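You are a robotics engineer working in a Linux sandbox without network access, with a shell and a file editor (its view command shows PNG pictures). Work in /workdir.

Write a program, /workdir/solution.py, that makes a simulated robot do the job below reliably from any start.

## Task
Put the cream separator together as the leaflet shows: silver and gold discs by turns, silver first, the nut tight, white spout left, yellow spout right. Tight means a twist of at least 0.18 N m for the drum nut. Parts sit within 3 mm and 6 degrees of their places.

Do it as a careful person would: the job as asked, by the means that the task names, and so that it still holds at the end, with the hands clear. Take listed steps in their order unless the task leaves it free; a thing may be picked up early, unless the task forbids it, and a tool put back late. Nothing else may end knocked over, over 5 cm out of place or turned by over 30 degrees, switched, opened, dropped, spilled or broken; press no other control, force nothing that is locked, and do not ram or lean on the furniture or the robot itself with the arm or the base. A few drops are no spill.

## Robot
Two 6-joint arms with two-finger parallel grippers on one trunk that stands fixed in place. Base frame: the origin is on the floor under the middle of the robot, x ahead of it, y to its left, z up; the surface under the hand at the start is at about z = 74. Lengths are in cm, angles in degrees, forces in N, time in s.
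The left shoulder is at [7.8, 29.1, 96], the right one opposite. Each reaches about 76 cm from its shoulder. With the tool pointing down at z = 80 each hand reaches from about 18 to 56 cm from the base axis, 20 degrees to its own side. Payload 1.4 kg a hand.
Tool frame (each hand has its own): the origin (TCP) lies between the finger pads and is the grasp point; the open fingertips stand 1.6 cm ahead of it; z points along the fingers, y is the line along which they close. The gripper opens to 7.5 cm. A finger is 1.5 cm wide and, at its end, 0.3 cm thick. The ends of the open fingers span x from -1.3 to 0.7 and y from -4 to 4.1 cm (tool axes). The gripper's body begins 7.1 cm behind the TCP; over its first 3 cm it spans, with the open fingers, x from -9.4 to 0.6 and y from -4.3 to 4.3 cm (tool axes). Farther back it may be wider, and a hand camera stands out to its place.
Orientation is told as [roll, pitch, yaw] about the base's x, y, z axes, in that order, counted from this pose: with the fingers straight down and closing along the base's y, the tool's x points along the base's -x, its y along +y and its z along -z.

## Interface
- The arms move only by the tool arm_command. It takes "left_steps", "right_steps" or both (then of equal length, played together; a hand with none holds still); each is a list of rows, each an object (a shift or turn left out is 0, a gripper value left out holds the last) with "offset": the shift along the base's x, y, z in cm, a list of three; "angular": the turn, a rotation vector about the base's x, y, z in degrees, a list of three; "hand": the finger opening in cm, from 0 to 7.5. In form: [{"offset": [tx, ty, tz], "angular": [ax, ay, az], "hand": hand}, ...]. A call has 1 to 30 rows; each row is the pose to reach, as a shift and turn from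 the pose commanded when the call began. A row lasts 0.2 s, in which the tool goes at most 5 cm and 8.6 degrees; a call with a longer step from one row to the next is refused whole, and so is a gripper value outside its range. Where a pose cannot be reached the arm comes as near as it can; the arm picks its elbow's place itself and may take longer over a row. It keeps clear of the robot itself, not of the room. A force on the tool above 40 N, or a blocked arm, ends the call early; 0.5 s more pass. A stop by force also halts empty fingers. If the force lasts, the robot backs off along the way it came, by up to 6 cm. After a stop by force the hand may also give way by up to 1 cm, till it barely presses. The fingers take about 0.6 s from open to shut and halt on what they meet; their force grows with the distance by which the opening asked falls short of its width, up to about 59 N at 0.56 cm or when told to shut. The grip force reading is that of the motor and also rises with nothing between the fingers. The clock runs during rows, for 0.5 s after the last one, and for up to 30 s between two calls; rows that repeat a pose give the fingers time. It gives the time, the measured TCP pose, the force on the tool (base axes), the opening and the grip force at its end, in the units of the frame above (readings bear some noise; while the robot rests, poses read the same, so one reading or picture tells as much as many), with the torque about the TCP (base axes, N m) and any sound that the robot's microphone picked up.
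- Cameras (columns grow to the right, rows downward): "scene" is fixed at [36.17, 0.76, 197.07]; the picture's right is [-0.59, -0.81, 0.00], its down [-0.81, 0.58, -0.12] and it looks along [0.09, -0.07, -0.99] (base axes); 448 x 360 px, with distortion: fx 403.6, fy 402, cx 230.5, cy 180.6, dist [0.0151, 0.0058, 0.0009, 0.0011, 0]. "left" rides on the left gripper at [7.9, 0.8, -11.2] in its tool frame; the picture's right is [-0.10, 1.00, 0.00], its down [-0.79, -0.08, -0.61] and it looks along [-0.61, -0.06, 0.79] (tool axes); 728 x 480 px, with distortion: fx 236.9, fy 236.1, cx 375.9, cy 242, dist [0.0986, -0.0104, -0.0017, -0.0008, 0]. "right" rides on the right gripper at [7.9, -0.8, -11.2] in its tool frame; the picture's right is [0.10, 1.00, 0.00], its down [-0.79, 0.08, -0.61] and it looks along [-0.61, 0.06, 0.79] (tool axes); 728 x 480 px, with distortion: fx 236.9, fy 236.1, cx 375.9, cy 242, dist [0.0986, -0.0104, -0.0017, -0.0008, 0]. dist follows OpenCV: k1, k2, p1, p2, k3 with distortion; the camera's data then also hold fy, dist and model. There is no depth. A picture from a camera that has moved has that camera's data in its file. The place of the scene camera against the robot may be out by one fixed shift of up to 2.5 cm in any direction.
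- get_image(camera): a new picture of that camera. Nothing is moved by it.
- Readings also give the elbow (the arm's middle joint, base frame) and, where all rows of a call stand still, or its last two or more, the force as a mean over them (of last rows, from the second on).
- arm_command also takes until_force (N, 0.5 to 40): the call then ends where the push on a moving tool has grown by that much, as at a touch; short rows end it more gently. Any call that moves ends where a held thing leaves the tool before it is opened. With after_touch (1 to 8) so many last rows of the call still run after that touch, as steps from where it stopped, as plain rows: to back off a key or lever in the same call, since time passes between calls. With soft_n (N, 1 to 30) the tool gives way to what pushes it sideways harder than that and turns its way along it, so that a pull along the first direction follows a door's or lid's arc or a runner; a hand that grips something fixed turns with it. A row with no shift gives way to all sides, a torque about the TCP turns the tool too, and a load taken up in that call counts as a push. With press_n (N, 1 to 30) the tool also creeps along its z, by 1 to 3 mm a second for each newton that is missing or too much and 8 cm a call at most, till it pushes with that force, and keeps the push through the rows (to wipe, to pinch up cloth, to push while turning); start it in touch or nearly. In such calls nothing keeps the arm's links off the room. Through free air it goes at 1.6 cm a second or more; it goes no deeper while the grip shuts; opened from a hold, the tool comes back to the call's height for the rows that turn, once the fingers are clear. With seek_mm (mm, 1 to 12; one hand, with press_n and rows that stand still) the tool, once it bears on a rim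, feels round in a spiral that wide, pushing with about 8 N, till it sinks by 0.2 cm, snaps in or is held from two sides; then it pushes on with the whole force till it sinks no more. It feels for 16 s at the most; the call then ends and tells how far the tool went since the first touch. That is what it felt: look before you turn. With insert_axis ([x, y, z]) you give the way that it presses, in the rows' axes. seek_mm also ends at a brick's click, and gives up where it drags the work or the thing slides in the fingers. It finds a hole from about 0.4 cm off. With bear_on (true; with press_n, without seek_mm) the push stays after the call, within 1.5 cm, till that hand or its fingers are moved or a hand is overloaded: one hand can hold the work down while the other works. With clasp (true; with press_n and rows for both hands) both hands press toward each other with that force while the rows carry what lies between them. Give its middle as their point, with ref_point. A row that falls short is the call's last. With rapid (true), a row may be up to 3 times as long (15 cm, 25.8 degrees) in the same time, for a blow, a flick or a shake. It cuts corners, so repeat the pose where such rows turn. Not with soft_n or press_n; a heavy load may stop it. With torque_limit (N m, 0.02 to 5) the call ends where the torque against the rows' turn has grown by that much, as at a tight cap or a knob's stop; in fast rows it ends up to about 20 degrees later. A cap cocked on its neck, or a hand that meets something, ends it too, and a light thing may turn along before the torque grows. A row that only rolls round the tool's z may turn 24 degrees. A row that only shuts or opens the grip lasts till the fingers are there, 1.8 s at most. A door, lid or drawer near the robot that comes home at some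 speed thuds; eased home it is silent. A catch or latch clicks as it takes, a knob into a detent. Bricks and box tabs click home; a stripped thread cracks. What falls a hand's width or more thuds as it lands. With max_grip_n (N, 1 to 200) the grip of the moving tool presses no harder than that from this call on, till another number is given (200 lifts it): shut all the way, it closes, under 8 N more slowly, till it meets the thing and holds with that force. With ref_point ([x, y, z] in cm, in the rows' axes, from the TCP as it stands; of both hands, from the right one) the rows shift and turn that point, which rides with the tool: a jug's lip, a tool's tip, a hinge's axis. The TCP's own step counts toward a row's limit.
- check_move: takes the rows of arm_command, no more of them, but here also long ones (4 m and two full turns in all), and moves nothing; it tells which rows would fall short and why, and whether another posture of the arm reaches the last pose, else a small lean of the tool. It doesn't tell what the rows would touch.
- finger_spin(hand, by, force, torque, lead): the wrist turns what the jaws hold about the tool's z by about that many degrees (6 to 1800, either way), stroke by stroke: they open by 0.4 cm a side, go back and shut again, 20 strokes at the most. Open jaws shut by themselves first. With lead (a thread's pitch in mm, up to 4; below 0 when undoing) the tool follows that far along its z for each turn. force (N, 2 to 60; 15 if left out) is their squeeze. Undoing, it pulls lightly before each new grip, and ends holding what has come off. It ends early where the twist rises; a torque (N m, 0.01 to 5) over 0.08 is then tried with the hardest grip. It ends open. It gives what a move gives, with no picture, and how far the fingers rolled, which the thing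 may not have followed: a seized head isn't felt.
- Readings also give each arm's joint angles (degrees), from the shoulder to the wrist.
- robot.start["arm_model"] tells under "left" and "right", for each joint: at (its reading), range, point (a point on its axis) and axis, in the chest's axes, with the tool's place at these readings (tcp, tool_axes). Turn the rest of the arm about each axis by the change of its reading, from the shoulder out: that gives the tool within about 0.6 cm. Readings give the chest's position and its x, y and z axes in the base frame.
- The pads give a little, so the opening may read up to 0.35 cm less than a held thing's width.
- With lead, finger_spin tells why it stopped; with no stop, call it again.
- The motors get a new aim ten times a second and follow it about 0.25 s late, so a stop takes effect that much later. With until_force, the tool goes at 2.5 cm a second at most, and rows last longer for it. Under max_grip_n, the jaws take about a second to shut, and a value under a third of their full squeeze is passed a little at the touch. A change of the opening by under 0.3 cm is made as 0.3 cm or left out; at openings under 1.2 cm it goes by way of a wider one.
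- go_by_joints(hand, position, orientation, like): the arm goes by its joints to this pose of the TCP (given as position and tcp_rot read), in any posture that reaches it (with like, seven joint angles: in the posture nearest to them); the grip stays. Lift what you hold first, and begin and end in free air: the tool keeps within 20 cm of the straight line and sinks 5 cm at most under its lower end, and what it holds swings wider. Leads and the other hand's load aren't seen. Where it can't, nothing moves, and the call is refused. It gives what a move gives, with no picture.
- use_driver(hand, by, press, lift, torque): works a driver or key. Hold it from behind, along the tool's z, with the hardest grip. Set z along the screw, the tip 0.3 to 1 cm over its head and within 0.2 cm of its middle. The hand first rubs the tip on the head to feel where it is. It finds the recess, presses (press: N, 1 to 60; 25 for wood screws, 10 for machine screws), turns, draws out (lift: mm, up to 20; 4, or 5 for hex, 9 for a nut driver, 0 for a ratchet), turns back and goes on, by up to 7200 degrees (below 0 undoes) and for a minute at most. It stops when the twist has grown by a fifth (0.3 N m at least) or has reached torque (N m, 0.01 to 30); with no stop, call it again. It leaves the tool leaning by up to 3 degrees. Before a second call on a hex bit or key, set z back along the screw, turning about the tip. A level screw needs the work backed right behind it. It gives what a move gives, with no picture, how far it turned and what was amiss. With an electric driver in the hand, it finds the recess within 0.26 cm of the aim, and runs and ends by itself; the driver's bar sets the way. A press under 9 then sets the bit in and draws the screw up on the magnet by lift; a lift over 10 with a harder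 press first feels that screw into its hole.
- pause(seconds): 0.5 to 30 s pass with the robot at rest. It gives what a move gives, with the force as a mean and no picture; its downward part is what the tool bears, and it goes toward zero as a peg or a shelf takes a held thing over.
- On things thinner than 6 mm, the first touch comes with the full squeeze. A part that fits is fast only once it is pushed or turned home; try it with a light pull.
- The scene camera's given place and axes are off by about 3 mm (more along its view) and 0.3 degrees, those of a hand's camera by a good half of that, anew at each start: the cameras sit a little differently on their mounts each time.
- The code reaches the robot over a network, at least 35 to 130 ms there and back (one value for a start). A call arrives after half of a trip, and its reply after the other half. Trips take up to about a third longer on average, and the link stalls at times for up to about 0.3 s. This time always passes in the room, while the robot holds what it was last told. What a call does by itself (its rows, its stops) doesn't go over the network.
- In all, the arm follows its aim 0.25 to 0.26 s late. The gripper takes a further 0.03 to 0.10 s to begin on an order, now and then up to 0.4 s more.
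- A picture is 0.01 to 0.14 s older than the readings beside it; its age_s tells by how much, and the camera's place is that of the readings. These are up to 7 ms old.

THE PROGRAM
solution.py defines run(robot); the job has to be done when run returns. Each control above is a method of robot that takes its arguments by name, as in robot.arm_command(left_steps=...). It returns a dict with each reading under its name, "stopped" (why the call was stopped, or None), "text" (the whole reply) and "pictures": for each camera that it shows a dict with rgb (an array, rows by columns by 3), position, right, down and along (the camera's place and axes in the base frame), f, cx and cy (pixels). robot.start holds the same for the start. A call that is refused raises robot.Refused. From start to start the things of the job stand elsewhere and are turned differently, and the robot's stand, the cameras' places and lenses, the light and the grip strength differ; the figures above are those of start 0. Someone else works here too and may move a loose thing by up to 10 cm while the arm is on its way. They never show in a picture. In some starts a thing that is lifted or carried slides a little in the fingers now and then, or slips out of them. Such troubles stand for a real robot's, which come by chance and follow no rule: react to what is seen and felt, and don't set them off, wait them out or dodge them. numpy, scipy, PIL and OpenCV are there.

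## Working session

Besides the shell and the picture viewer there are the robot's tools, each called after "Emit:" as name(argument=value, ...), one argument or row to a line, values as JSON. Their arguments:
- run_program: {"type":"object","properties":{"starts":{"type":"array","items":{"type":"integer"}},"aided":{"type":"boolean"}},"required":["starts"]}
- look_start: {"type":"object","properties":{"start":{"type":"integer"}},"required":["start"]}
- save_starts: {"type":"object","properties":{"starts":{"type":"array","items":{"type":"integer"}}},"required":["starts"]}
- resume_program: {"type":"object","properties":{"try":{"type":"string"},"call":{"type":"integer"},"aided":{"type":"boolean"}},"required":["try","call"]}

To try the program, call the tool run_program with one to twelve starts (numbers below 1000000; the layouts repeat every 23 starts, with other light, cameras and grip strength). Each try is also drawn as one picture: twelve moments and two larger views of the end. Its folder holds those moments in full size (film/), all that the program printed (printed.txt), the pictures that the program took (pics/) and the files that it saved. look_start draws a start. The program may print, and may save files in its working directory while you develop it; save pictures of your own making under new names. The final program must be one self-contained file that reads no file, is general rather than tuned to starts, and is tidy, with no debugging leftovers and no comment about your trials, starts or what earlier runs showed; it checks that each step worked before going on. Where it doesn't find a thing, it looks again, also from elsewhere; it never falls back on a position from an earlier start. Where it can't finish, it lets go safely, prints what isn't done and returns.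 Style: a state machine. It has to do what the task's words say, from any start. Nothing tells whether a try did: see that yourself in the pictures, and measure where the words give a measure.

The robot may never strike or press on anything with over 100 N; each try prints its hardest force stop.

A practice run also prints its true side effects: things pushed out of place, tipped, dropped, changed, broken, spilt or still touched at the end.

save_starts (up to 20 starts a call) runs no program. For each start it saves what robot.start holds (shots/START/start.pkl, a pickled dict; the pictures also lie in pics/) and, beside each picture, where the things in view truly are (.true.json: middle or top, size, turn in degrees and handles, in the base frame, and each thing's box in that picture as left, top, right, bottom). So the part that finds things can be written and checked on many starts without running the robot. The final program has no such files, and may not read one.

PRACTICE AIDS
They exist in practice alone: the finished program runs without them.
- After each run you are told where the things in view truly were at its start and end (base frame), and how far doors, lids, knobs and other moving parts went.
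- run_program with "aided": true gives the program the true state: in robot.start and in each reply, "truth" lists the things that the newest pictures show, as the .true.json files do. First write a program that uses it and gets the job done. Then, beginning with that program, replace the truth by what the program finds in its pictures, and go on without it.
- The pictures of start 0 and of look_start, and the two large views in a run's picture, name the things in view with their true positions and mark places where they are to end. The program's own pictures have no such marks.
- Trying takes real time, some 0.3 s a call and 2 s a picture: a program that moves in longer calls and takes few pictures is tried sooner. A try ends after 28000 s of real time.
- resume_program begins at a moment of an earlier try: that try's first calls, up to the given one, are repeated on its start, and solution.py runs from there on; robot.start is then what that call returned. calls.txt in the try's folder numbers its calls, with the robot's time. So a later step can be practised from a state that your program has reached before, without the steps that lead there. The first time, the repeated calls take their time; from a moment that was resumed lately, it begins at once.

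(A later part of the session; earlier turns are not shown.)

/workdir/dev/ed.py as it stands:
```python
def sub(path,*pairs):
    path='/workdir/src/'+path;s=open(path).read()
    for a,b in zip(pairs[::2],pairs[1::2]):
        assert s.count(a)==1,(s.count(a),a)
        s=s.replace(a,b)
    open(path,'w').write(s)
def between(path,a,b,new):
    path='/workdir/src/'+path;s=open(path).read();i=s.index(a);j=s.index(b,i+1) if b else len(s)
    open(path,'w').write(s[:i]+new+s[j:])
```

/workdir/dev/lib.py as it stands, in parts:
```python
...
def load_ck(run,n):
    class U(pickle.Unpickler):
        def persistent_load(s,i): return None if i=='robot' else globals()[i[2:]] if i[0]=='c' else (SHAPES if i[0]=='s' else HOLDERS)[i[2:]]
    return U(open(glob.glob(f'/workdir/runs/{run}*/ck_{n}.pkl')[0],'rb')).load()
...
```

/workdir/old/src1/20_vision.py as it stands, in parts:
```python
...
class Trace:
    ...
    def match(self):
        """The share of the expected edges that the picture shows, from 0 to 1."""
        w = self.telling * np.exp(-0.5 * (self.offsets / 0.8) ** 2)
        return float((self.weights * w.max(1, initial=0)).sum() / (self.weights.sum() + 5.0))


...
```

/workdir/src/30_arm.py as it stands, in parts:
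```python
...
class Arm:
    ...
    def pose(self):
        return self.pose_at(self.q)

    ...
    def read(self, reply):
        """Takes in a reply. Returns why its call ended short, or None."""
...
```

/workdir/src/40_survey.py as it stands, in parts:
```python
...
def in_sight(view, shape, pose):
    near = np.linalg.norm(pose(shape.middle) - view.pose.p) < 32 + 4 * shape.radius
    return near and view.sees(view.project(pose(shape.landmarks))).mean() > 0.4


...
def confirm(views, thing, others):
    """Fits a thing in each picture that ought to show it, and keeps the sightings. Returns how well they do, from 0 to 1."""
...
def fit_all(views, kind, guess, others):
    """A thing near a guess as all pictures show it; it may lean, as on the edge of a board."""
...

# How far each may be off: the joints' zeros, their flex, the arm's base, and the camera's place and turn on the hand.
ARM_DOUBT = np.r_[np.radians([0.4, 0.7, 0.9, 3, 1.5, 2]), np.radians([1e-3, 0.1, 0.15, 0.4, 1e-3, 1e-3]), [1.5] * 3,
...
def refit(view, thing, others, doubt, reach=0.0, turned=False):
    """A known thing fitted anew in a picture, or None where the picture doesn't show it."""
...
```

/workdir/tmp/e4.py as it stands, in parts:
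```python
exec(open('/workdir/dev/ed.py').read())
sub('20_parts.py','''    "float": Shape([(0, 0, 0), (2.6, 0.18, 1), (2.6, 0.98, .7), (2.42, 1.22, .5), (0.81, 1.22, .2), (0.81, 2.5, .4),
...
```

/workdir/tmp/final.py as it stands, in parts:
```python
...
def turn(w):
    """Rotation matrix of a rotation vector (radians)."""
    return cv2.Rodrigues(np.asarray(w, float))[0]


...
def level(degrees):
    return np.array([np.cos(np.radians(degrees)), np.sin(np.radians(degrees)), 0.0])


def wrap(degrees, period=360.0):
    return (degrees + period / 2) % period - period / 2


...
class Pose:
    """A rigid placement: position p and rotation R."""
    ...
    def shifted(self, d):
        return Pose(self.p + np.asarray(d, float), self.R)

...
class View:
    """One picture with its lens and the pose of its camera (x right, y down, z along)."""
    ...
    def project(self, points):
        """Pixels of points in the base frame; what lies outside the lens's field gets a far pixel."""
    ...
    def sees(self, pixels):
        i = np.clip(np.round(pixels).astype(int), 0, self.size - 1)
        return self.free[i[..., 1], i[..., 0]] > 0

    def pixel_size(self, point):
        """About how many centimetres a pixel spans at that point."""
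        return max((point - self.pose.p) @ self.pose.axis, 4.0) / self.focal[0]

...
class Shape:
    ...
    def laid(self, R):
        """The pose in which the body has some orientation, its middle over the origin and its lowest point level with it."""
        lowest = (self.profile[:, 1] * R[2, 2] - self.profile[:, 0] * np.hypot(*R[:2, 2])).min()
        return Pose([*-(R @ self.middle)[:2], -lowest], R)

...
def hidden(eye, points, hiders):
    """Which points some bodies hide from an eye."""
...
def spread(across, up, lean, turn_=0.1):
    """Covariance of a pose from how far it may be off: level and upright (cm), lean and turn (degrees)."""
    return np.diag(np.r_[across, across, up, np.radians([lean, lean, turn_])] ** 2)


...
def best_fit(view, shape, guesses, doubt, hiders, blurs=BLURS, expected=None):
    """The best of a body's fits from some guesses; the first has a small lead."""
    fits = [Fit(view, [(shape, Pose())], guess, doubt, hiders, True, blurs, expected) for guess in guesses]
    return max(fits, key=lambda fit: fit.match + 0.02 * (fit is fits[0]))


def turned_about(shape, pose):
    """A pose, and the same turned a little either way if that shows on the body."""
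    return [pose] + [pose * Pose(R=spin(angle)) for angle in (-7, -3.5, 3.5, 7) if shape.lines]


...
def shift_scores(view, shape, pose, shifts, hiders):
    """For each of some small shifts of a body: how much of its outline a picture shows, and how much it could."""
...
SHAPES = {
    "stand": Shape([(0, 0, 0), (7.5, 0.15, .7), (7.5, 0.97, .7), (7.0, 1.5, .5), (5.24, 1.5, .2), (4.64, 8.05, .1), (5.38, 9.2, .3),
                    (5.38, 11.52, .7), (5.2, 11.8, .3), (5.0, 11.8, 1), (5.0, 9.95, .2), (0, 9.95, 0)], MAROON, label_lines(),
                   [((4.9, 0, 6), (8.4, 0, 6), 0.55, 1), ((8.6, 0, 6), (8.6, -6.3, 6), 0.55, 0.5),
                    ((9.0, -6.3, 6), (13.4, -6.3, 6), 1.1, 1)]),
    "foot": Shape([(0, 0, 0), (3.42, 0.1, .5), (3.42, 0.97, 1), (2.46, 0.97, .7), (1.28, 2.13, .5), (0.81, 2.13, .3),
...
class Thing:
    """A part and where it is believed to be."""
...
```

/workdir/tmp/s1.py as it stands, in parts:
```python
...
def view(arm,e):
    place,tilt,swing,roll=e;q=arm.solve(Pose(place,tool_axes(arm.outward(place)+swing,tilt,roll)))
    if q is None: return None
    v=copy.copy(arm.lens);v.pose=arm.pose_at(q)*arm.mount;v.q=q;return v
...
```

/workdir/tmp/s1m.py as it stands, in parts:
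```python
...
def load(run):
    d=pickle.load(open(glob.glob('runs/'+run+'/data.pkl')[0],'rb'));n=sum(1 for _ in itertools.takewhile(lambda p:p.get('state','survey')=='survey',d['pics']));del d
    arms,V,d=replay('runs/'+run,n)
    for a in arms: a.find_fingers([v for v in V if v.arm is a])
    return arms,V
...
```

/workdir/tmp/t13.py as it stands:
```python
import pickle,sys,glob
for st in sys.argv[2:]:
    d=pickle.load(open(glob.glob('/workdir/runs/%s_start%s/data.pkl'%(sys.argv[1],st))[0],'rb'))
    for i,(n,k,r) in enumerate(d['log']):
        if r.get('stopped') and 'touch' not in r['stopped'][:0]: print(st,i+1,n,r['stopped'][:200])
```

```bash
cd /workdir; cat dev/pic.py; for s in 175 177 179 181 183 184 185; do echo == $s; grep -E "DROP|STATE search|STATE choose|refound|STATE recover|^[0-9]+ pick" runs/060_start$s/log.txt | tail -9 | cut -c1-110; done
```

```text
import sys,pickle,cv2,numpy as np,glob
# pic.py run idx,.. [scale cols x0,y0,x1,y1] : pictures with fitted traces
d=pickle.load(open(glob.glob('/workdir/runs/'+sys.argv[1]+'*/data.pkl')[0],'rb'))
A=sys.argv+[None]*5
idx=[int(x) for x in A[2].split(',')];sc=float(A[3] or 1);cols=int(A[4] or 2);box=[int(x) for x in (A[5] or '0,0,728,330').split(',')]
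ims=[]
for i in idx:
    p=d['pics'][i];im=p['pic']['rgb'][:,:,::-1]
    if im.shape[1]!=728: im=np.pad(im,((0,120),(0,280),(0,0)))
    im=cv2.resize((255*(im[box[1]:box[3],box[0]:box[2]]/255.)**.8).astype(np.uint8),None,fx=sc,fy=sc,interpolation=cv2.INTER_CUBIC)
    F=p.get('fits',[]) if not A[6] else []
    for (m,px),c in zip(F[-3:],[(255,0,255),(0,255,0),(255,255,0)]):
        for u in (px-box[:2]+.5)*sc-.5: cv2.circle(im,(int(u[0]*8),int(u[1]*8)),7,c,-1,cv2.LINE_AA,3)
    cv2.putText(im,'%d %s %s'%(i,p.get('state',''),[float(f[0]) for f in F[-3:]]),(5,16),0,0.5,(0,255,0),2);ims.append(im)
while len(ims)%cols: ims.append(ims[0]*0)
cv2.imwrite('/workdir/tmp/a.png',np.vstack([np.hstack(ims[i:i+cols]) for i in range(0,len(ims),cols)]))
== 175
325 STATE choose 1 pic 111
325 pick foot right [ 35.19 -44.1   76.73] tilt 64.65 ASIDE
329 STATE recover 1 pic 112
332 STATE choose 1 pic 112
332 STATE search 1 pic 112
340 refound foot [ 34.92 -44.02  77.65] [ 0.03  0.98 -0.19] from [ 35.19 -44.1   76.73]
344 STATE choose 1 pic 118
344 pick foot right [ 35.18 -43.8   76.84] tilt 88.31 ASIDE
348 STATE recover 1 pic 119
== 177
198 STATE choose 1 pic 49
198 STATE search 1 pic 49
263 STATE recover 1 pic 79
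265 STATE choose 1 pic 79
265 STATE search 1 pic 79
328 STATE recover 1 pic 109
330 STATE choose 1 pic 109
330 STATE search 1 pic 109
378 STATE recover 1 pic 132
== 179
424 STATE choose 8 pic 101
424 STATE search 8 pic 101
479 STATE recover 8 pic 127
481 STATE choose 8 pic 127
481 STATE search 8 pic 127
542 STATE recover 8 pic 156
544 STATE choose 8 pic 156
544 STATE search 8 pic 156
605 STATE recover 8 pic 185
== 181
604 STATE choose 11 pic 147
604 STATE search 11 pic 147
667 STATE recover 11 pic 176
669 STATE choose 11 pic 176
669 STATE search 11 pic 176
730 STATE recover 11 pic 205
732 STATE choose 11 pic 205
732 STATE search 11 pic 205
791 STATE recover 11 pic 233
== 183
501 STATE choose 6 pic 135
501 STATE search 6 pic 135
560 STATE recover 6 pic 163
562 STATE choose 6 pic 163
562 STATE search 6 pic 163
621 STATE recover 6 pic 191
623 STATE choose 6 pic 191
623 STATE search 6 pic 191
684 STATE recover 6 pic 220
== 184
400 STATE recover 8 pic 97
402 STATE choose 8 pic 97
402 STATE search 8 pic 97
411 refound silver [63.28 20.12 75.66] [0.06 0.32 0.95] from [61.09 14.16 90.23]
415 STATE choose 8 pic 103
415 pick silver left [62.68 14.94 75.99] tilt 45.00 
430 STATE recover 8 pic 107
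443 STATE recover 8 pic 110
457 STATE recover 8 pic 113
== 185
265 STATE recover 2 pic 69
267 STATE choose 2 pic 69
267 STATE search 2 pic 69
276 refound silver [47.58 46.91 76.42] [ 0.03 -0.    1.  ] from [46.47 43.   85.13]
280 STATE choose 2 pic 75
280 pick silver left [47.5  46.85 76.38] tilt 20.00 
348 STATE recover 2 pic 89
350 STATE recover 2 pic 90
363 STATE recover 2 pic 93
```

```bash
cd /workdir; cat > dev/crop.py <<'E'
"""crop.py half  run:x,y,z:idx,idx.. ... : crops round a point (half-size in cm)"""
import sys,pickle,cv2,numpy as np,glob
sys.path.insert(0,'/workdir/dev')
from lib import *
half=float(sys.argv[1]);tiles=[]
for a in sys.argv[2:]:
    run,pt,idx=a.split(':');pt=np.array([float(x) for x in pt.split(',')])
    d=pickle.load(open(glob.glob('/workdir/runs/'+run+'*/data.pkl')[0],'rb'))
    for i in map(int,idx.split(',')):
        p=d['pics'][i];v=View(p['pic']);v.pose=Pose(*p['pose'])
        c=v.project(pt);r=half/v.pixel_size(pt);n=130
        im=(255*(np.array(p['pic']['rgb'])[:,:,::-1]/255.)**.8).astype(np.uint8)
        t=cv2.warpAffine(im,np.array([[-n/r,0,n+c[0]*n/r],[0,-n/r,n+c[1]*n/r]]),(2*n,2*n),flags=cv2.INTER_CUBIC)
        cv2.putText(t,'%s %d'%(run[-3:],i),(3,14),0,0.5,(0,255,0),2);tiles.append(t)
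while len(tiles)%5: tiles.append(tiles[0]*0)
cv2.imwrite('/workdir/tmp/a.png',np.vstack([np.hstack(tiles[i:i+5]) for i in range(0,len(tiles),5)]))
E
cat dev/lib.py | head -20; python3 dev/crop.py 8 060_start177:36.6,-7.6,88:49,51 060_start181:36,-5,87:147,148,150 060_start179:59.6,46,77:101,103 060_start183:62.8,14,77:135,137,138 060_start184:63,17,77:97,99,101,103,104 060_start185:47.6,46.9,77:69,71,73,75,77
```

```text
import pickle,json,sys,glob,time,os
for f in sorted(glob.glob('/workdir/src/*.py')): exec(compile(open(f).read(),f,'exec'))
np.set_printoptions(suppress=True,linewidth=200,precision=2)
_vi=View.__init__
def _vinit(s,p,*a): _vi(s,p,*a);s.rgb=p["rgb"]
View.__init__=_vinit
NAMES={'cream separator stand':'stand','drum foot':'foot','silver cone disc':'silver','gold cone disc':'gold','blue neck disc':'neck','drum hood':'hood','white milk spout':'white','yellow cream spout':'yellow','float chamber':'chamber'}
def conv(t):
    k=NAMES[t['name']];p=np.array(t['centre'],float);p[2]=t['foot_top_z'][0];y=t['yaw']
    if k=='white': y+=180
    if k=='stand': y+=90
    if k in('white','yellow'): p-=3.85*level(y)
    if k=='stand': p-=3.0*level(y)
    return [k,Pose(p,spin(y)),t]
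def truth(s):
    T={}
    for c in ['scene','left','right']:
        for t in json.load(open(f'/workdir/shots/{s}/pics/000_{c}.true.json'))['things']: T[tuple(t['centre'])]=t
    return [conv(t) for t in T.values()]
def loadviews(run):
```

View /workdir/tmp/a.png

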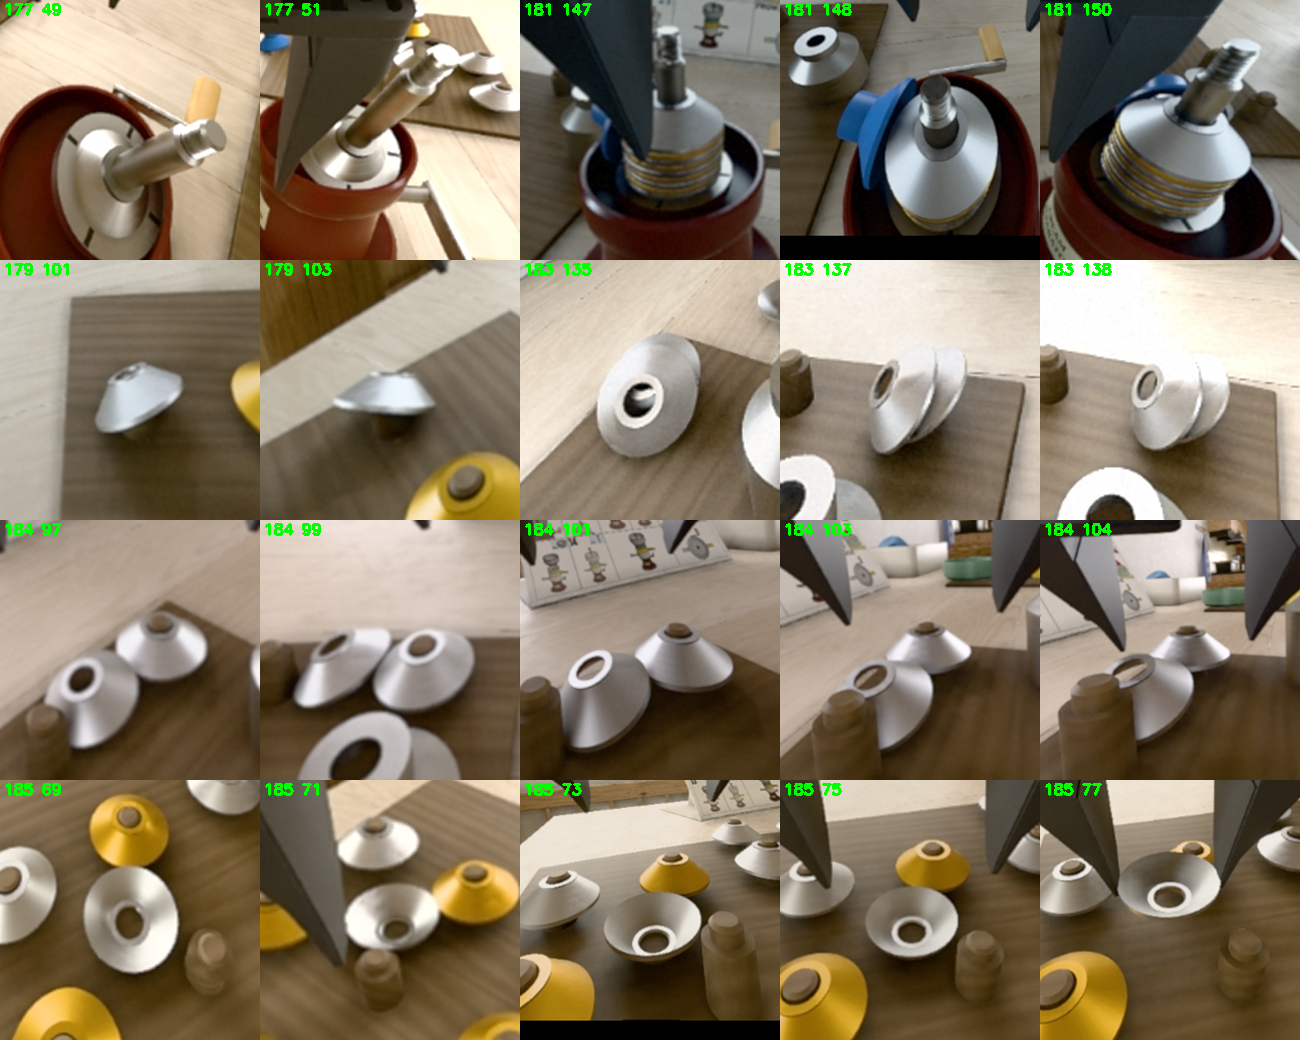

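```bash
cd /workdir; awk '$1>=411' runs/060_start184/log.txt | grep -v "low \|STATE" | cut -c1-120 | head -40; echo; grep -E "^[0-9]+ (pick|lowered|placed|gauged)" runs/060_start176/log.txt | awk '/pick white/{f=1} f' | grep -v "white\|pick" | cut -c1-110; python3 tmp/t13.py 060 183 | cut -c1-100; grep -n -B14 "STATE let_go 1 " runs/060_start183/log.txt | cut -c1-130 | sed -n 1,50p | grep -v "held m"
```

```text
411 refound silver [63.28 20.12 75.66] [0.06 0.32 0.95] from [61.09 14.16 90.23]
415 pick silver left [62.68 14.94 75.99] tilt 45.00 
419   seen silver [ 0.02 -0.12 -0.13] m 0.57 lean 1.5
422   seen silver [-0.02 -0.09  0.03] m 0.60 lean 1.5
423   at grip [ 0.08 -0.03  0.13] None
424   width 5.47
427   held m 0.51 w 84 shown 0.69
427   in hand [-0.06 -0.06 -0.06] [0.02 2.58 0.29] o 5.47
430   held m 0.52 w 84 shown 0.71
434   held m 0.61 w 90 shown 0.70
434   in hand [ 0.64  0.12 -0.82] [-0.73  2.51  1.13] o 5.47
437   held m 0.62 w 90 shown 0.70
437   in hand [ 0.03 -0.02 -0.03] [-1.05 -0.1   0.59] o 5.47
437   stack [ 0.08  0.01 -0.1 ] lean 0.5 m 0.61 w 224 [0.03 0.04 0.01]
437   lined [-0.24  0.08 -0.03] lean 2.05
440 MISSED silver 0
443   held m 0.51 w 93 shown 0.70
446   held m 0.59 w 80 shown 0.68
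446   in hand [-0.03  0.11  0.04] [ 2.75  0.32 -0.71] o 5.47

863 lowered yellow [-0.03  0.06  0.2 ] proud 0.22 lean 0.2 [-0.3  1.1 -0.4]
867 placed yellow [ 0.05  0.07 -0.08] lean 0.8 off 0.3
869 placed yellow [ 0.09  0.04 -0.15] lean 0.9 off -0.2
917 lowered chamber [ 0.01  0.09 -0.01] proud 0.01 lean 0.2 [-0.6  0.4 -0.2]
921 placed chamber [-0.03  0.13 -0.1 ] lean 1.3 off 0.0
927 gauged 3 [ 0.02 -0.04] [-0.05  0.08] [-0.06  0.14]
986 lowered float [-0.01  0.03  0.18] proud 0.22 lean 0.8 [1.2 0.4 0.5]
990 placed float [-0.07  0.06  0.03] lean 1.1 off 0.0
1070 lowered bowl [0.09 0.17 0.09] proud 0.14 lean 0.5 [ 1.4  1.3 -1.5]
1072 lowered bowl [-0.01  0.06  0.15] proud 0.19 lean 0.4 [ 0.3 -0.3 -1.9]
1076 placed bowl [ 0.05  0.04 -0.25] lean 0.3 off 0.0
1083 gauged 3 [ 0.03 -0.  ] [0.07 0.02] [0.09 0.13] [ 0.08 -0.01]
1109 placed plug [0.02 0.02 0.04] lean 0.4 off 0.0
1111 placed plug [ 0.04 -0.01  0.07] lean 0.3 off 0.0
183 152 arm_command practice drop in row 11
183 286 arm_command stopped in row 6 (left hand): the arm was blocked; the commanded pose is now the
183 334 arm_command practice drop in row 5
183 357 arm_command stopped in row 4 (left hand): the force on the tool changed by as much as was as
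183 417 arm_command practice drop in row 10
183 499 arm_command practice drop in row 8
104-269 STATE line_up 1 pic 85
105-270   in hand [0. 0. 0.] [-0.  0. -0.] o 1.51
106-273 STATE lower 1 pic 86
107-274   low 3.17 [-0.19 -0.28  2.61] [ 0.2 -0.3 -2.1]
108-275   low 2.74 [-0.19 -0.26  2.22] [-0.5  1.2 -2.4]
109-276   low 2.31 [-0.21 -0.17  1.91] [ 0.2  0.2 -2.3]
110-277   low 1.88 [-0.24 -0.11  1.36] [-0.3  1.6 -2.7]
111-278   low 1.45 [-0.32 -0.13  0.94] [-1.7  1.4 -2.2]
112-279   low 1.02 [-0.32 -0.11  0.53] [-0.6  0.1 -3. ]
113-280   low 0.59 [-0.33 -0.13  0.18] [ 0.4  0.6 -2.2]
114-281   low 0.16 [-0.15 -0.07  0.09] [-1.8  0.6 -0.1]
115-282   low -0.27 [0.07 0.08 0.11] [-2.1  0.1  2.6]
116-283   low -0.70 [ 0.12  0.08 -0.  ] [-1.9  1.5  4.8]
117-283   felt -0.00
118:283 STATE let_go 1 pic 86
--
140-310   low 12.19 [-0.25  0.32 11.88] [ 1.7 -2.6 -2.2]
141-311   low 11.78 [-0.2   0.25 11.62] [ 2.  -2.  -2.2]
142-312   low 11.36 [-0.02  0.02 11.26] [ 1.5 -1.9 -1.8]
143-313   low 10.95 [-0.03  0.02 10.94] [ 1.7 -1.9 -1.9]
144-314   low 10.54 [-0.03  0.02 10.13] [ 1.7 -2.3 -3.1]
145-315   low 10.12 [-0.06  0.03 10.09] [-1.8  1.8 -3.7]
146-316   low 9.71 [-0.04  0.03  9.87] [ 1.  -0.9  4.8]
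147-317   low 9.30 [-0.03  0.02  9.75] [-1.   1.5  6.1]
148-317   felt -0.25
149-317 STATE centre 1 pic 91
151-318   in hand [ 0.04 -0.01 -0.01] [ 0.1   0.3  -0.07] o 1.51
152-318   stack [-0.17 -0.02  0.11] lean 1.1 m 0.73 w 265 [0.02 0.03 0.02]
153-318 lowered foot [-0.01 -0.   -0.07] proud -0.06 lean 0.1 [-1.   1.5  6.1]
154:318 STATE let_go 1 pic 92
```

```bash
cd /workdir; export OMP_NUM_THREADS=1; cat > tmp/t14.py <<'E'
import sys;sys.path.insert(0,'/workdir/dev')
from lib import *
for run in sys.argv[1:]:
    d=pickle.load(open(glob.glob('/workdir/runs/%s*/data.pkl'%run)[0],'rb'))
    out=[]
    for i,p in enumerate(d['pics']):
        if p.get('n',0)<16: continue
        st=[Thing(k,Pose(a,R)) for k,a,R in p['things'][-p['n']:]]
        v=View(p['pic'],p['cam'],p['opening']);v.pose=Pose(*p['pose'])
        y=st[15]
        sp=y.pose(np.array([(7,0,2),(10,0,2),(13,0,2)]))
        if not v.sees(v.project(sp)).all() or np.linalg.norm(v.pose.p-y.pose.p)>32: continue
        hid=[t.body for t in st if t is not y]
        if p['held']: hid.append((SHAPES[p['held'][0]],Pose(*p['tool'])*Pose(*p['held'][1:])))
        if hidden(v.pose.p,sp,hid).any(): continue
        f=best_fit(v,y.shape,turned_about(y.shape,y.pose),spread(0.4,0.3,1,4),hid)
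        if f.match>0.5: out.append('%d:%s%d %.1f'%(i,p['state'][:5],p['n'],wrap(f.pose.yaw+90)))
    print(run,' | '.join(out))
E
python3 tmp/t14.py 060_start176 059_start168 059_start166 059_start167; python3 dev/pic.py 060_start184 105,106,107,109 1.6 2 180,60,580,300
```

```text
060_start176 201:line_16 -0.0 | 202:centr16 -0.6 | 203:check17 0.7 | 204:gauge17 0.8 | 205:gauge17 -0.8 | 206:gauge17 0.3 | 220:check18 4.9 | 226:check18 3.7 | 244:gauge19 2.6 | 245:gauge19 2.4 | 246:gauge19 4.3 | 247:pick19 -0.9
059_start168 149:check16 -1.9 | 155:centr16 -1.6 | 156:check17 -0.2 | 157:gauge17 -1.4 | 158:gauge17 -3.0 | 159:gauge17 -2.1 | 181:gauge19 1.4 | 182:gauge19 1.4 | 183:gauge19 1.2 | 186:pick19 -9.4
059_start166 167:check16 2.5 | 176:gauge17 3.5 | 177:gauge17 1.3 | 178:gauge17 1.9 | 194:gauge19 3.8 | 195:gauge19 9.4 | 196:gauge19 3.2 | 197:pick19 -7.6
059_start167 166:check16 0.5 | 173:check17 0.7 | 174:gauge17 1.4 | 175:gauge17 -1.0 | 176:gauge17 0.3 | 196:gauge19 1.8 | 197:gauge19 1.7 | 198:gauge19 2.5 | 199:pick19 5.8
```

View /workdir/tmp/a.png

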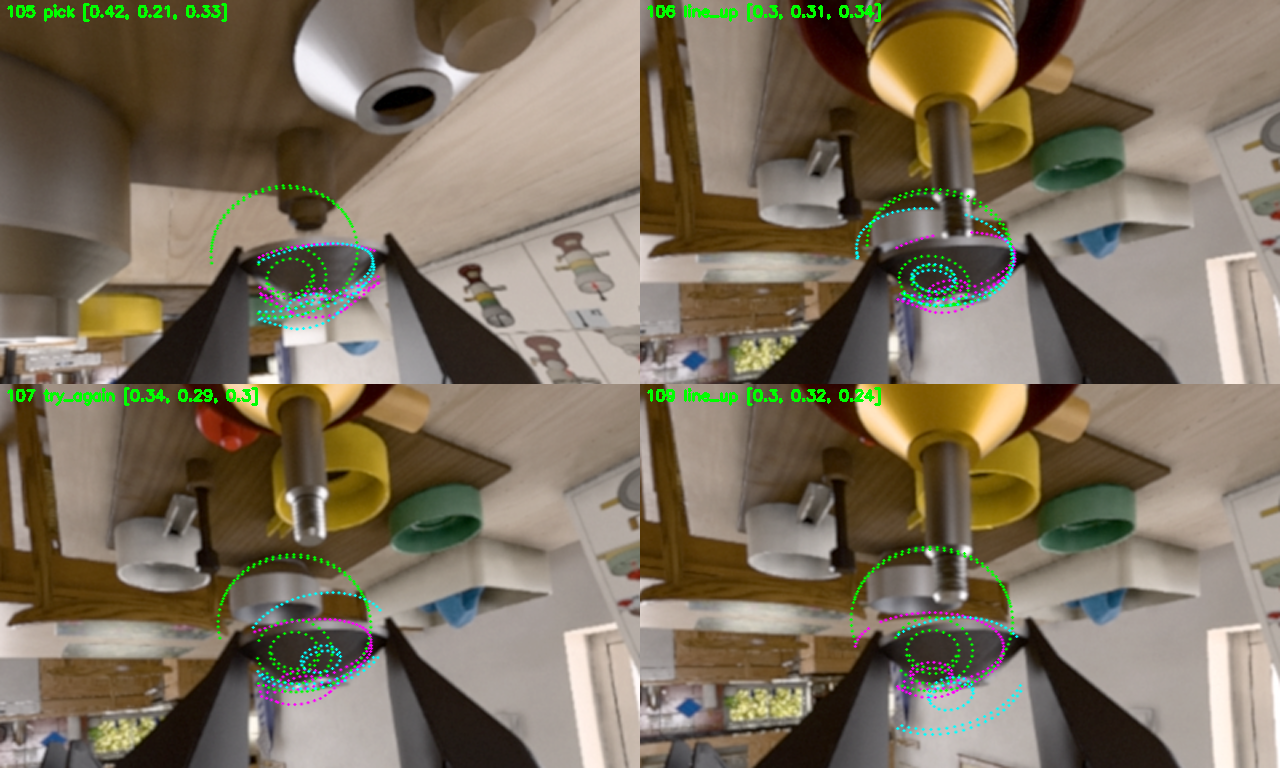

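```bash
cd /workdir; export OMP_NUM_THREADS=1; awk '$1>=927 && $1<=992' runs/060_start176/log.txt | grep -E "pick |DROP|STATE|refound" | cut -c1-100 | grep -v "STATE \(lower\|centre\|choose\)" ; for s in 168 166 167 170 172; do grep -E "^[0-9]+ pick float" runs/059_start$s/log.txt; done; python3 - <<'E'
import sys;sys.path.insert(0,'/workdir/dev')
from lib import *
import dev.lib as L
print([n for n in dir(L) if n.islower() and 'load' in n])
E
sed -n 20,60p dev/lib.py
```

```text
927 STATE pick 17 pic 207
927 pick float right [ 35.91 -24.51  74.96] tilt 50.00 ASIDE
938 STATE carry 17 pic 210
941 STATE line_up 17 pic 210
953 STATE let_go 17 pic 211
956 STATE check_aside 17 pic 211
961 STATE pick 17 pic 213
961 pick float right [ 50.12 -26.37  74.73] tilt 15.00 
972 STATE carry 17 pic 216
974 STATE line_up 17 pic 216
986 STATE let_go 17 pic 220
989 STATE check 18 pic 220
990 STATE pick 18 pic 221
990 pick bowl right [ 70.3  -48.78  74.79] tilt 50.00 ASIDE
764 pick float right [ 35.47 -25.14  74.85] tilt 35.00 
826 pick float right [ 37.36 -27.16  74.9 ] tilt 30.00 
806 pick float right [ 31.58 -24.22  74.84] tilt 35.00 
784 pick float right [ 32.61 -32.09  74.85] tilt 15.00 
859 pick float right [ 35.64 -26.77  74.86] tilt 30.00 
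['__loader__', 'load_ck', 'loadviews']
def loadviews(run):
    d=pickle.load(open(run+'/data.pkl','rb'));V=[]
    for p in d['pics']:
        h=p['cam'];v=View(p['pic'],h if h!='scene' else None,p['read'].get(h+'_grip_width'));v.hand=h;v.read=p['read'];v.given=v.pose;V.append(v)
    return V,d
def aimed(v,X,rad,S,traces=(),gam=0.7):
    C=v.pose.p;d=np.array(X)-C;D=np.linalg.norm(d);z=d/D
    x=unit(np.cross(z,UP));y=np.cross(z,x)
    g=(np.arange(S)-S/2+.5)/(S/2)*rad/D;a,b=np.meshgrid(g,g)
    m=v.project(C+z+a[...,None]*x+b[...,None]*y).astype(np.float32)
    im=cv2.remap(v.rgb[:,:,::-1].copy(),m,None,cv2.INTER_CUBIC);im=(255*(im/255.)**gam).astype(np.uint8)
    for P in traces:
        c=(P-C)@np.array([x,y,z]).T;uv=c[:,:2]/c[:,2:]*D/rad*S/2+S/2-.5
        for u in uv: cv2.circle(im,(int(u[0]*8),int(u[1]*8)),7,(255,0,255),-1,cv2.LINE_AA,3)
    return im
def sheet(ims,cols=4,name='/workdir/tmp/a.png'):
    ims=list(ims);cols=min(cols,len(ims))
    while len(ims)%cols: ims.append(ims[0]*0)
    cv2.imwrite(name,np.vstack([np.hstack(ims[i:i+cols]) for i in range(0,len(ims),cols)]))
def label(im,t): cv2.putText(im,str(t),(4,16),0,0.5,(0,255,0),2);return im
def replay(run,n=None):
    d=pickle.load(open(run+'/data.pkl','rb'))
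    class R: start=d['start']
    arms={h:Arm(R,h) for h in('left','right')};V=[]
    for p in d['pics'][:n]:
        if p['cam']=='scene': V.append(View(p['pic']));continue
        a=arms[p['cam']];R.get_image=staticmethod(lambda camera:{'pictures':{camera:p['pic']}});a.opening=p['read'][a.hand+'_grip_width'];a.q=a.joints(a.read_pose(p['read']));V.append(a.look());V[-1].read=p['read'];V[-1].truth=p['truth']
    return list(arms.values()),V,d
_src=open('/workdir/src/40_survey.py').read()
_c=_src[_src.index('def calibrate'):_src.index('def refit')].replace('def calibrate','def anchored').replace("            add(columns_of[thing], np.eye(6)","""            if hasattr(thing,'true'):
                off[:2]=(thing.pose.p-thing.true.p)[:2];firm[:2]=.06**-2
                if thing.kind not in('gold','silver','hood','stand','foot'): firm[:3]=[10,10,1]
            elif thing.kind in('bowl','plug'): firm[2]=1
            add(columns_of[thing], np.eye(6)""")
exec(_c)
def attach(T,G):
    for t in T:
        g=min([g for g in G if g[0]==t.kind],key=lambda g:np.linalg.norm(g[1].p-t.pose.p),default=None)
        if g and np.linalg.norm(g[1].p-t.pose.p)<3 and angle_between(UP,t.pose.axis)<3: t.true=g[1]
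def geofit(items,shape,fixed=(),blur=1.,free=0.):
    # items (view,pose,hiders); ties equal coordinates; per-item free shift with sd `free`
```

```bash
cd /workdir; export OMP_NUM_THREADS=1; grep -A14 "def load_ck" dev/lib.py; python3 - <<'E'
import sys; sys.path.insert(0,'dev')
from ed import sub
sub('40_survey.py','''# How far each may be off: the joints' zeros''','''def unexplained(view, known, blur):
    """A picture with the edges of the known things blanked, as far as they show there, and the other edges smeared."""
    keep = np.ones(view.free.shape, np.uint8)
    for thing in known:
        if fit := refit(view, thing, known, spread(0.5, 0.5, 2, 2)):
            for pixel in fit.traces[0].pixels:
                cv2.circle(keep, np.round(pixel).astype(int), 3, 0, -1)
    rest = copy.copy(view)
    rest.grain = cv2.GaussianBlur(view.grain * keep[..., None], (0, 0), blur)
    return rest


def find_askew(views, kind, known, middles, size):
    """Likely poses, at any lean, of a part that has its lowest point in some boxes; each with how well it shows."""
    shape, guesses, found = SHAPES[kind], [], []
    step = 0.24 * min(shape.extent, 4.5)
    shifts = np.array(list(itertools.product(*(np.linspace(-half, half, int(2 * half / step) + 2) for half in size))), np.float32)
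    smeared = [unexplained(view, known, 0.4 * step / view.pixel_size(np.mean(middles, 0))) for view in views]
    for middle, lean in itertools.product(middles, range(0, 181, 15)):
        for azimuth in np.linspace(0, 360, int(23 * np.sin(np.radians(lean))) + 1, endpoint=False):
            rest = shape.laid(turn(np.radians(lean) * level(azimuth))).shifted(middle)
            scores = np.divide(*sum(shift_scores(view, shape, rest, shifts, ()) for view in smeared))
            guesses.append((scores.max(), rest.shifted(shifts[scores.argmax()])))
    for _, guess in sorted(guesses, key=lambda pair: -pair[0])[:16]:
        if sum(in_sight(view, shape, guess) for view in views) > 1:
            thing = fit_all(views, kind, guess, known)
            found.append((confirm(views, thing, known), thing))
    return found


# How far each may be off: the joints' zeros''')
E
cat > tmp/cases.py <<'E'
import sys;sys.path.insert(0,'/workdir/dev')
from lib import *
import re
def cases(batch,starts=None):
    for run in sorted(glob.glob('/workdir/runs/%s_*'%batch)):
        if starts and run[-3:] not in starts: continue
        L=open(run+'/log.txt').read().split('\n');d=None
        for j,l in enumerate(L):
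            m=re.match(r'(\d+) STATE search (\d+) pic (\d+)',l)
            if not m: continue
            d=d or pickle.load(open(run+'/data.pkl','rb'))
            n,i=int(m[1]),int(m[3])
            job=load_ck(run,n)
            V=[]
            for p in d['pics'][i:i+4]:
                v=View(p['pic'],p['cam'],p['opening']);v.pose=Pose(*p['pose']);V.append(v)
            yield run[-3:],n,i,job,V,(L[j+1] if 'refound' in L[j+1] else '')
E
```

```text
def load_ck(run,n):
    class U(pickle.Unpickler):
        def persistent_load(s,i): return None if i=='robot' else globals()[i[2:]] if i[0]=='c' else (SHAPES if i[0]=='s' else HOLDERS)[i[2:]]
    return U(open(glob.glob(f'/workdir/runs/{run}*/ck_{n}.pkl')[0],'rb')).load()
def note(*a,level=0): print(*['%.2f'%x if isinstance(x,float) else x for x in a])
```

```bash
cd /workdir; ls; wc -l src/*; cp old/final_058.py solution.py; diff -r src old/src15b | head -120; df -h . | tail -1
```

```text
__pycache__
dev
old
pics
runs
shots
solution.py
src
start0
tmp
   115 src/00_head.py
   404 src/10_vision.py
   114 src/20_parts.py
   271 src/30_arm.py
   373 src/40_survey.py
   291 src/50_plan.py
   806 src/60_job.py
  2374 total
diff -r src/30_arm.py old/src15b/30_arm.py
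271a272
>         return fit
diff -r src/40_survey.py old/src15b/40_survey.py
171,200d170
< def unexplained(view, known, blur):
<     """A picture with the edges of the known things blanked, as far as they show there, and the other edges smeared."""
<     keep = np.ones(view.free.shape, np.uint8)
<     for thing in known:
<         if fit := refit(view, thing, known, spread(0.5, 0.5, 2, 2)):
<             for pixel in fit.traces[0].pixels:
<                 cv2.circle(keep, np.round(pixel).astype(int), 3, 0, -1)
<     rest = copy.copy(view)
<     rest.grain = cv2.GaussianBlur(view.grain * keep[..., None], (0, 0), blur)
<     return rest
< 
< 
< def find_askew(views, kind, known, middles, size):
<     """Likely poses, at any lean, of a part that has its lowest point in some boxes; each with how well it shows."""
<     shape, guesses, found = SHAPES[kind], [], []
<     step = 0.24 * min(shape.extent, 4.5)
<     shifts = np.array(list(itertools.product(*(np.linspace(-half, half, int(2 * half / step) + 2) for half in size))), np.float32)
<     smeared = [unexplained(view, known, 0.4 * step / view.pixel_size(np.mean(middles, 0))) for view in views]
<     for middle, lean in itertools.product(middles, range(0, 181, 15)):
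<         for azimuth in np.linspace(0, 360, int(23 * np.sin(np.radians(lean))) + 1, endpoint=False):
<             rest = shape.laid(turn(np.radians(lean) * level(azimuth))).shifted(middle)
<             scores = np.divide(*sum(shift_scores(view, shape, rest, shifts, ()) for view in smeared))
<             guesses.append((scores.max(), rest.shifted(shifts[scores.argmax()])))
<     for _, guess in sorted(guesses, key=lambda pair: -pair[0])[:16]:
<         if sum(in_sight(view, shape, guess) for view in views) > 1:
<             thing = fit_all(views, kind, guess, known)
<             found.append((confirm(views, thing, known), thing))
<     return found
< 
< 
diff -r src/60_job.py old/src15b/60_job.py
641c641
<         _, tilt, _ = self.plan
---
>         arm, tilt, _ = self.plan
666,667c666,667
<         arm, _, azimuths = self.plan
<         note('turning', arm.hand, self.plan[1], azimuths[0], azimuths[-1], level=1)
---
>         arm, tilt, azimuths = self.plan
>         note('turning', arm.hand, tilt, azimuths[0], azimuths[-1], level=1)
/dev/vda        252G   29G   53G  35% /
```

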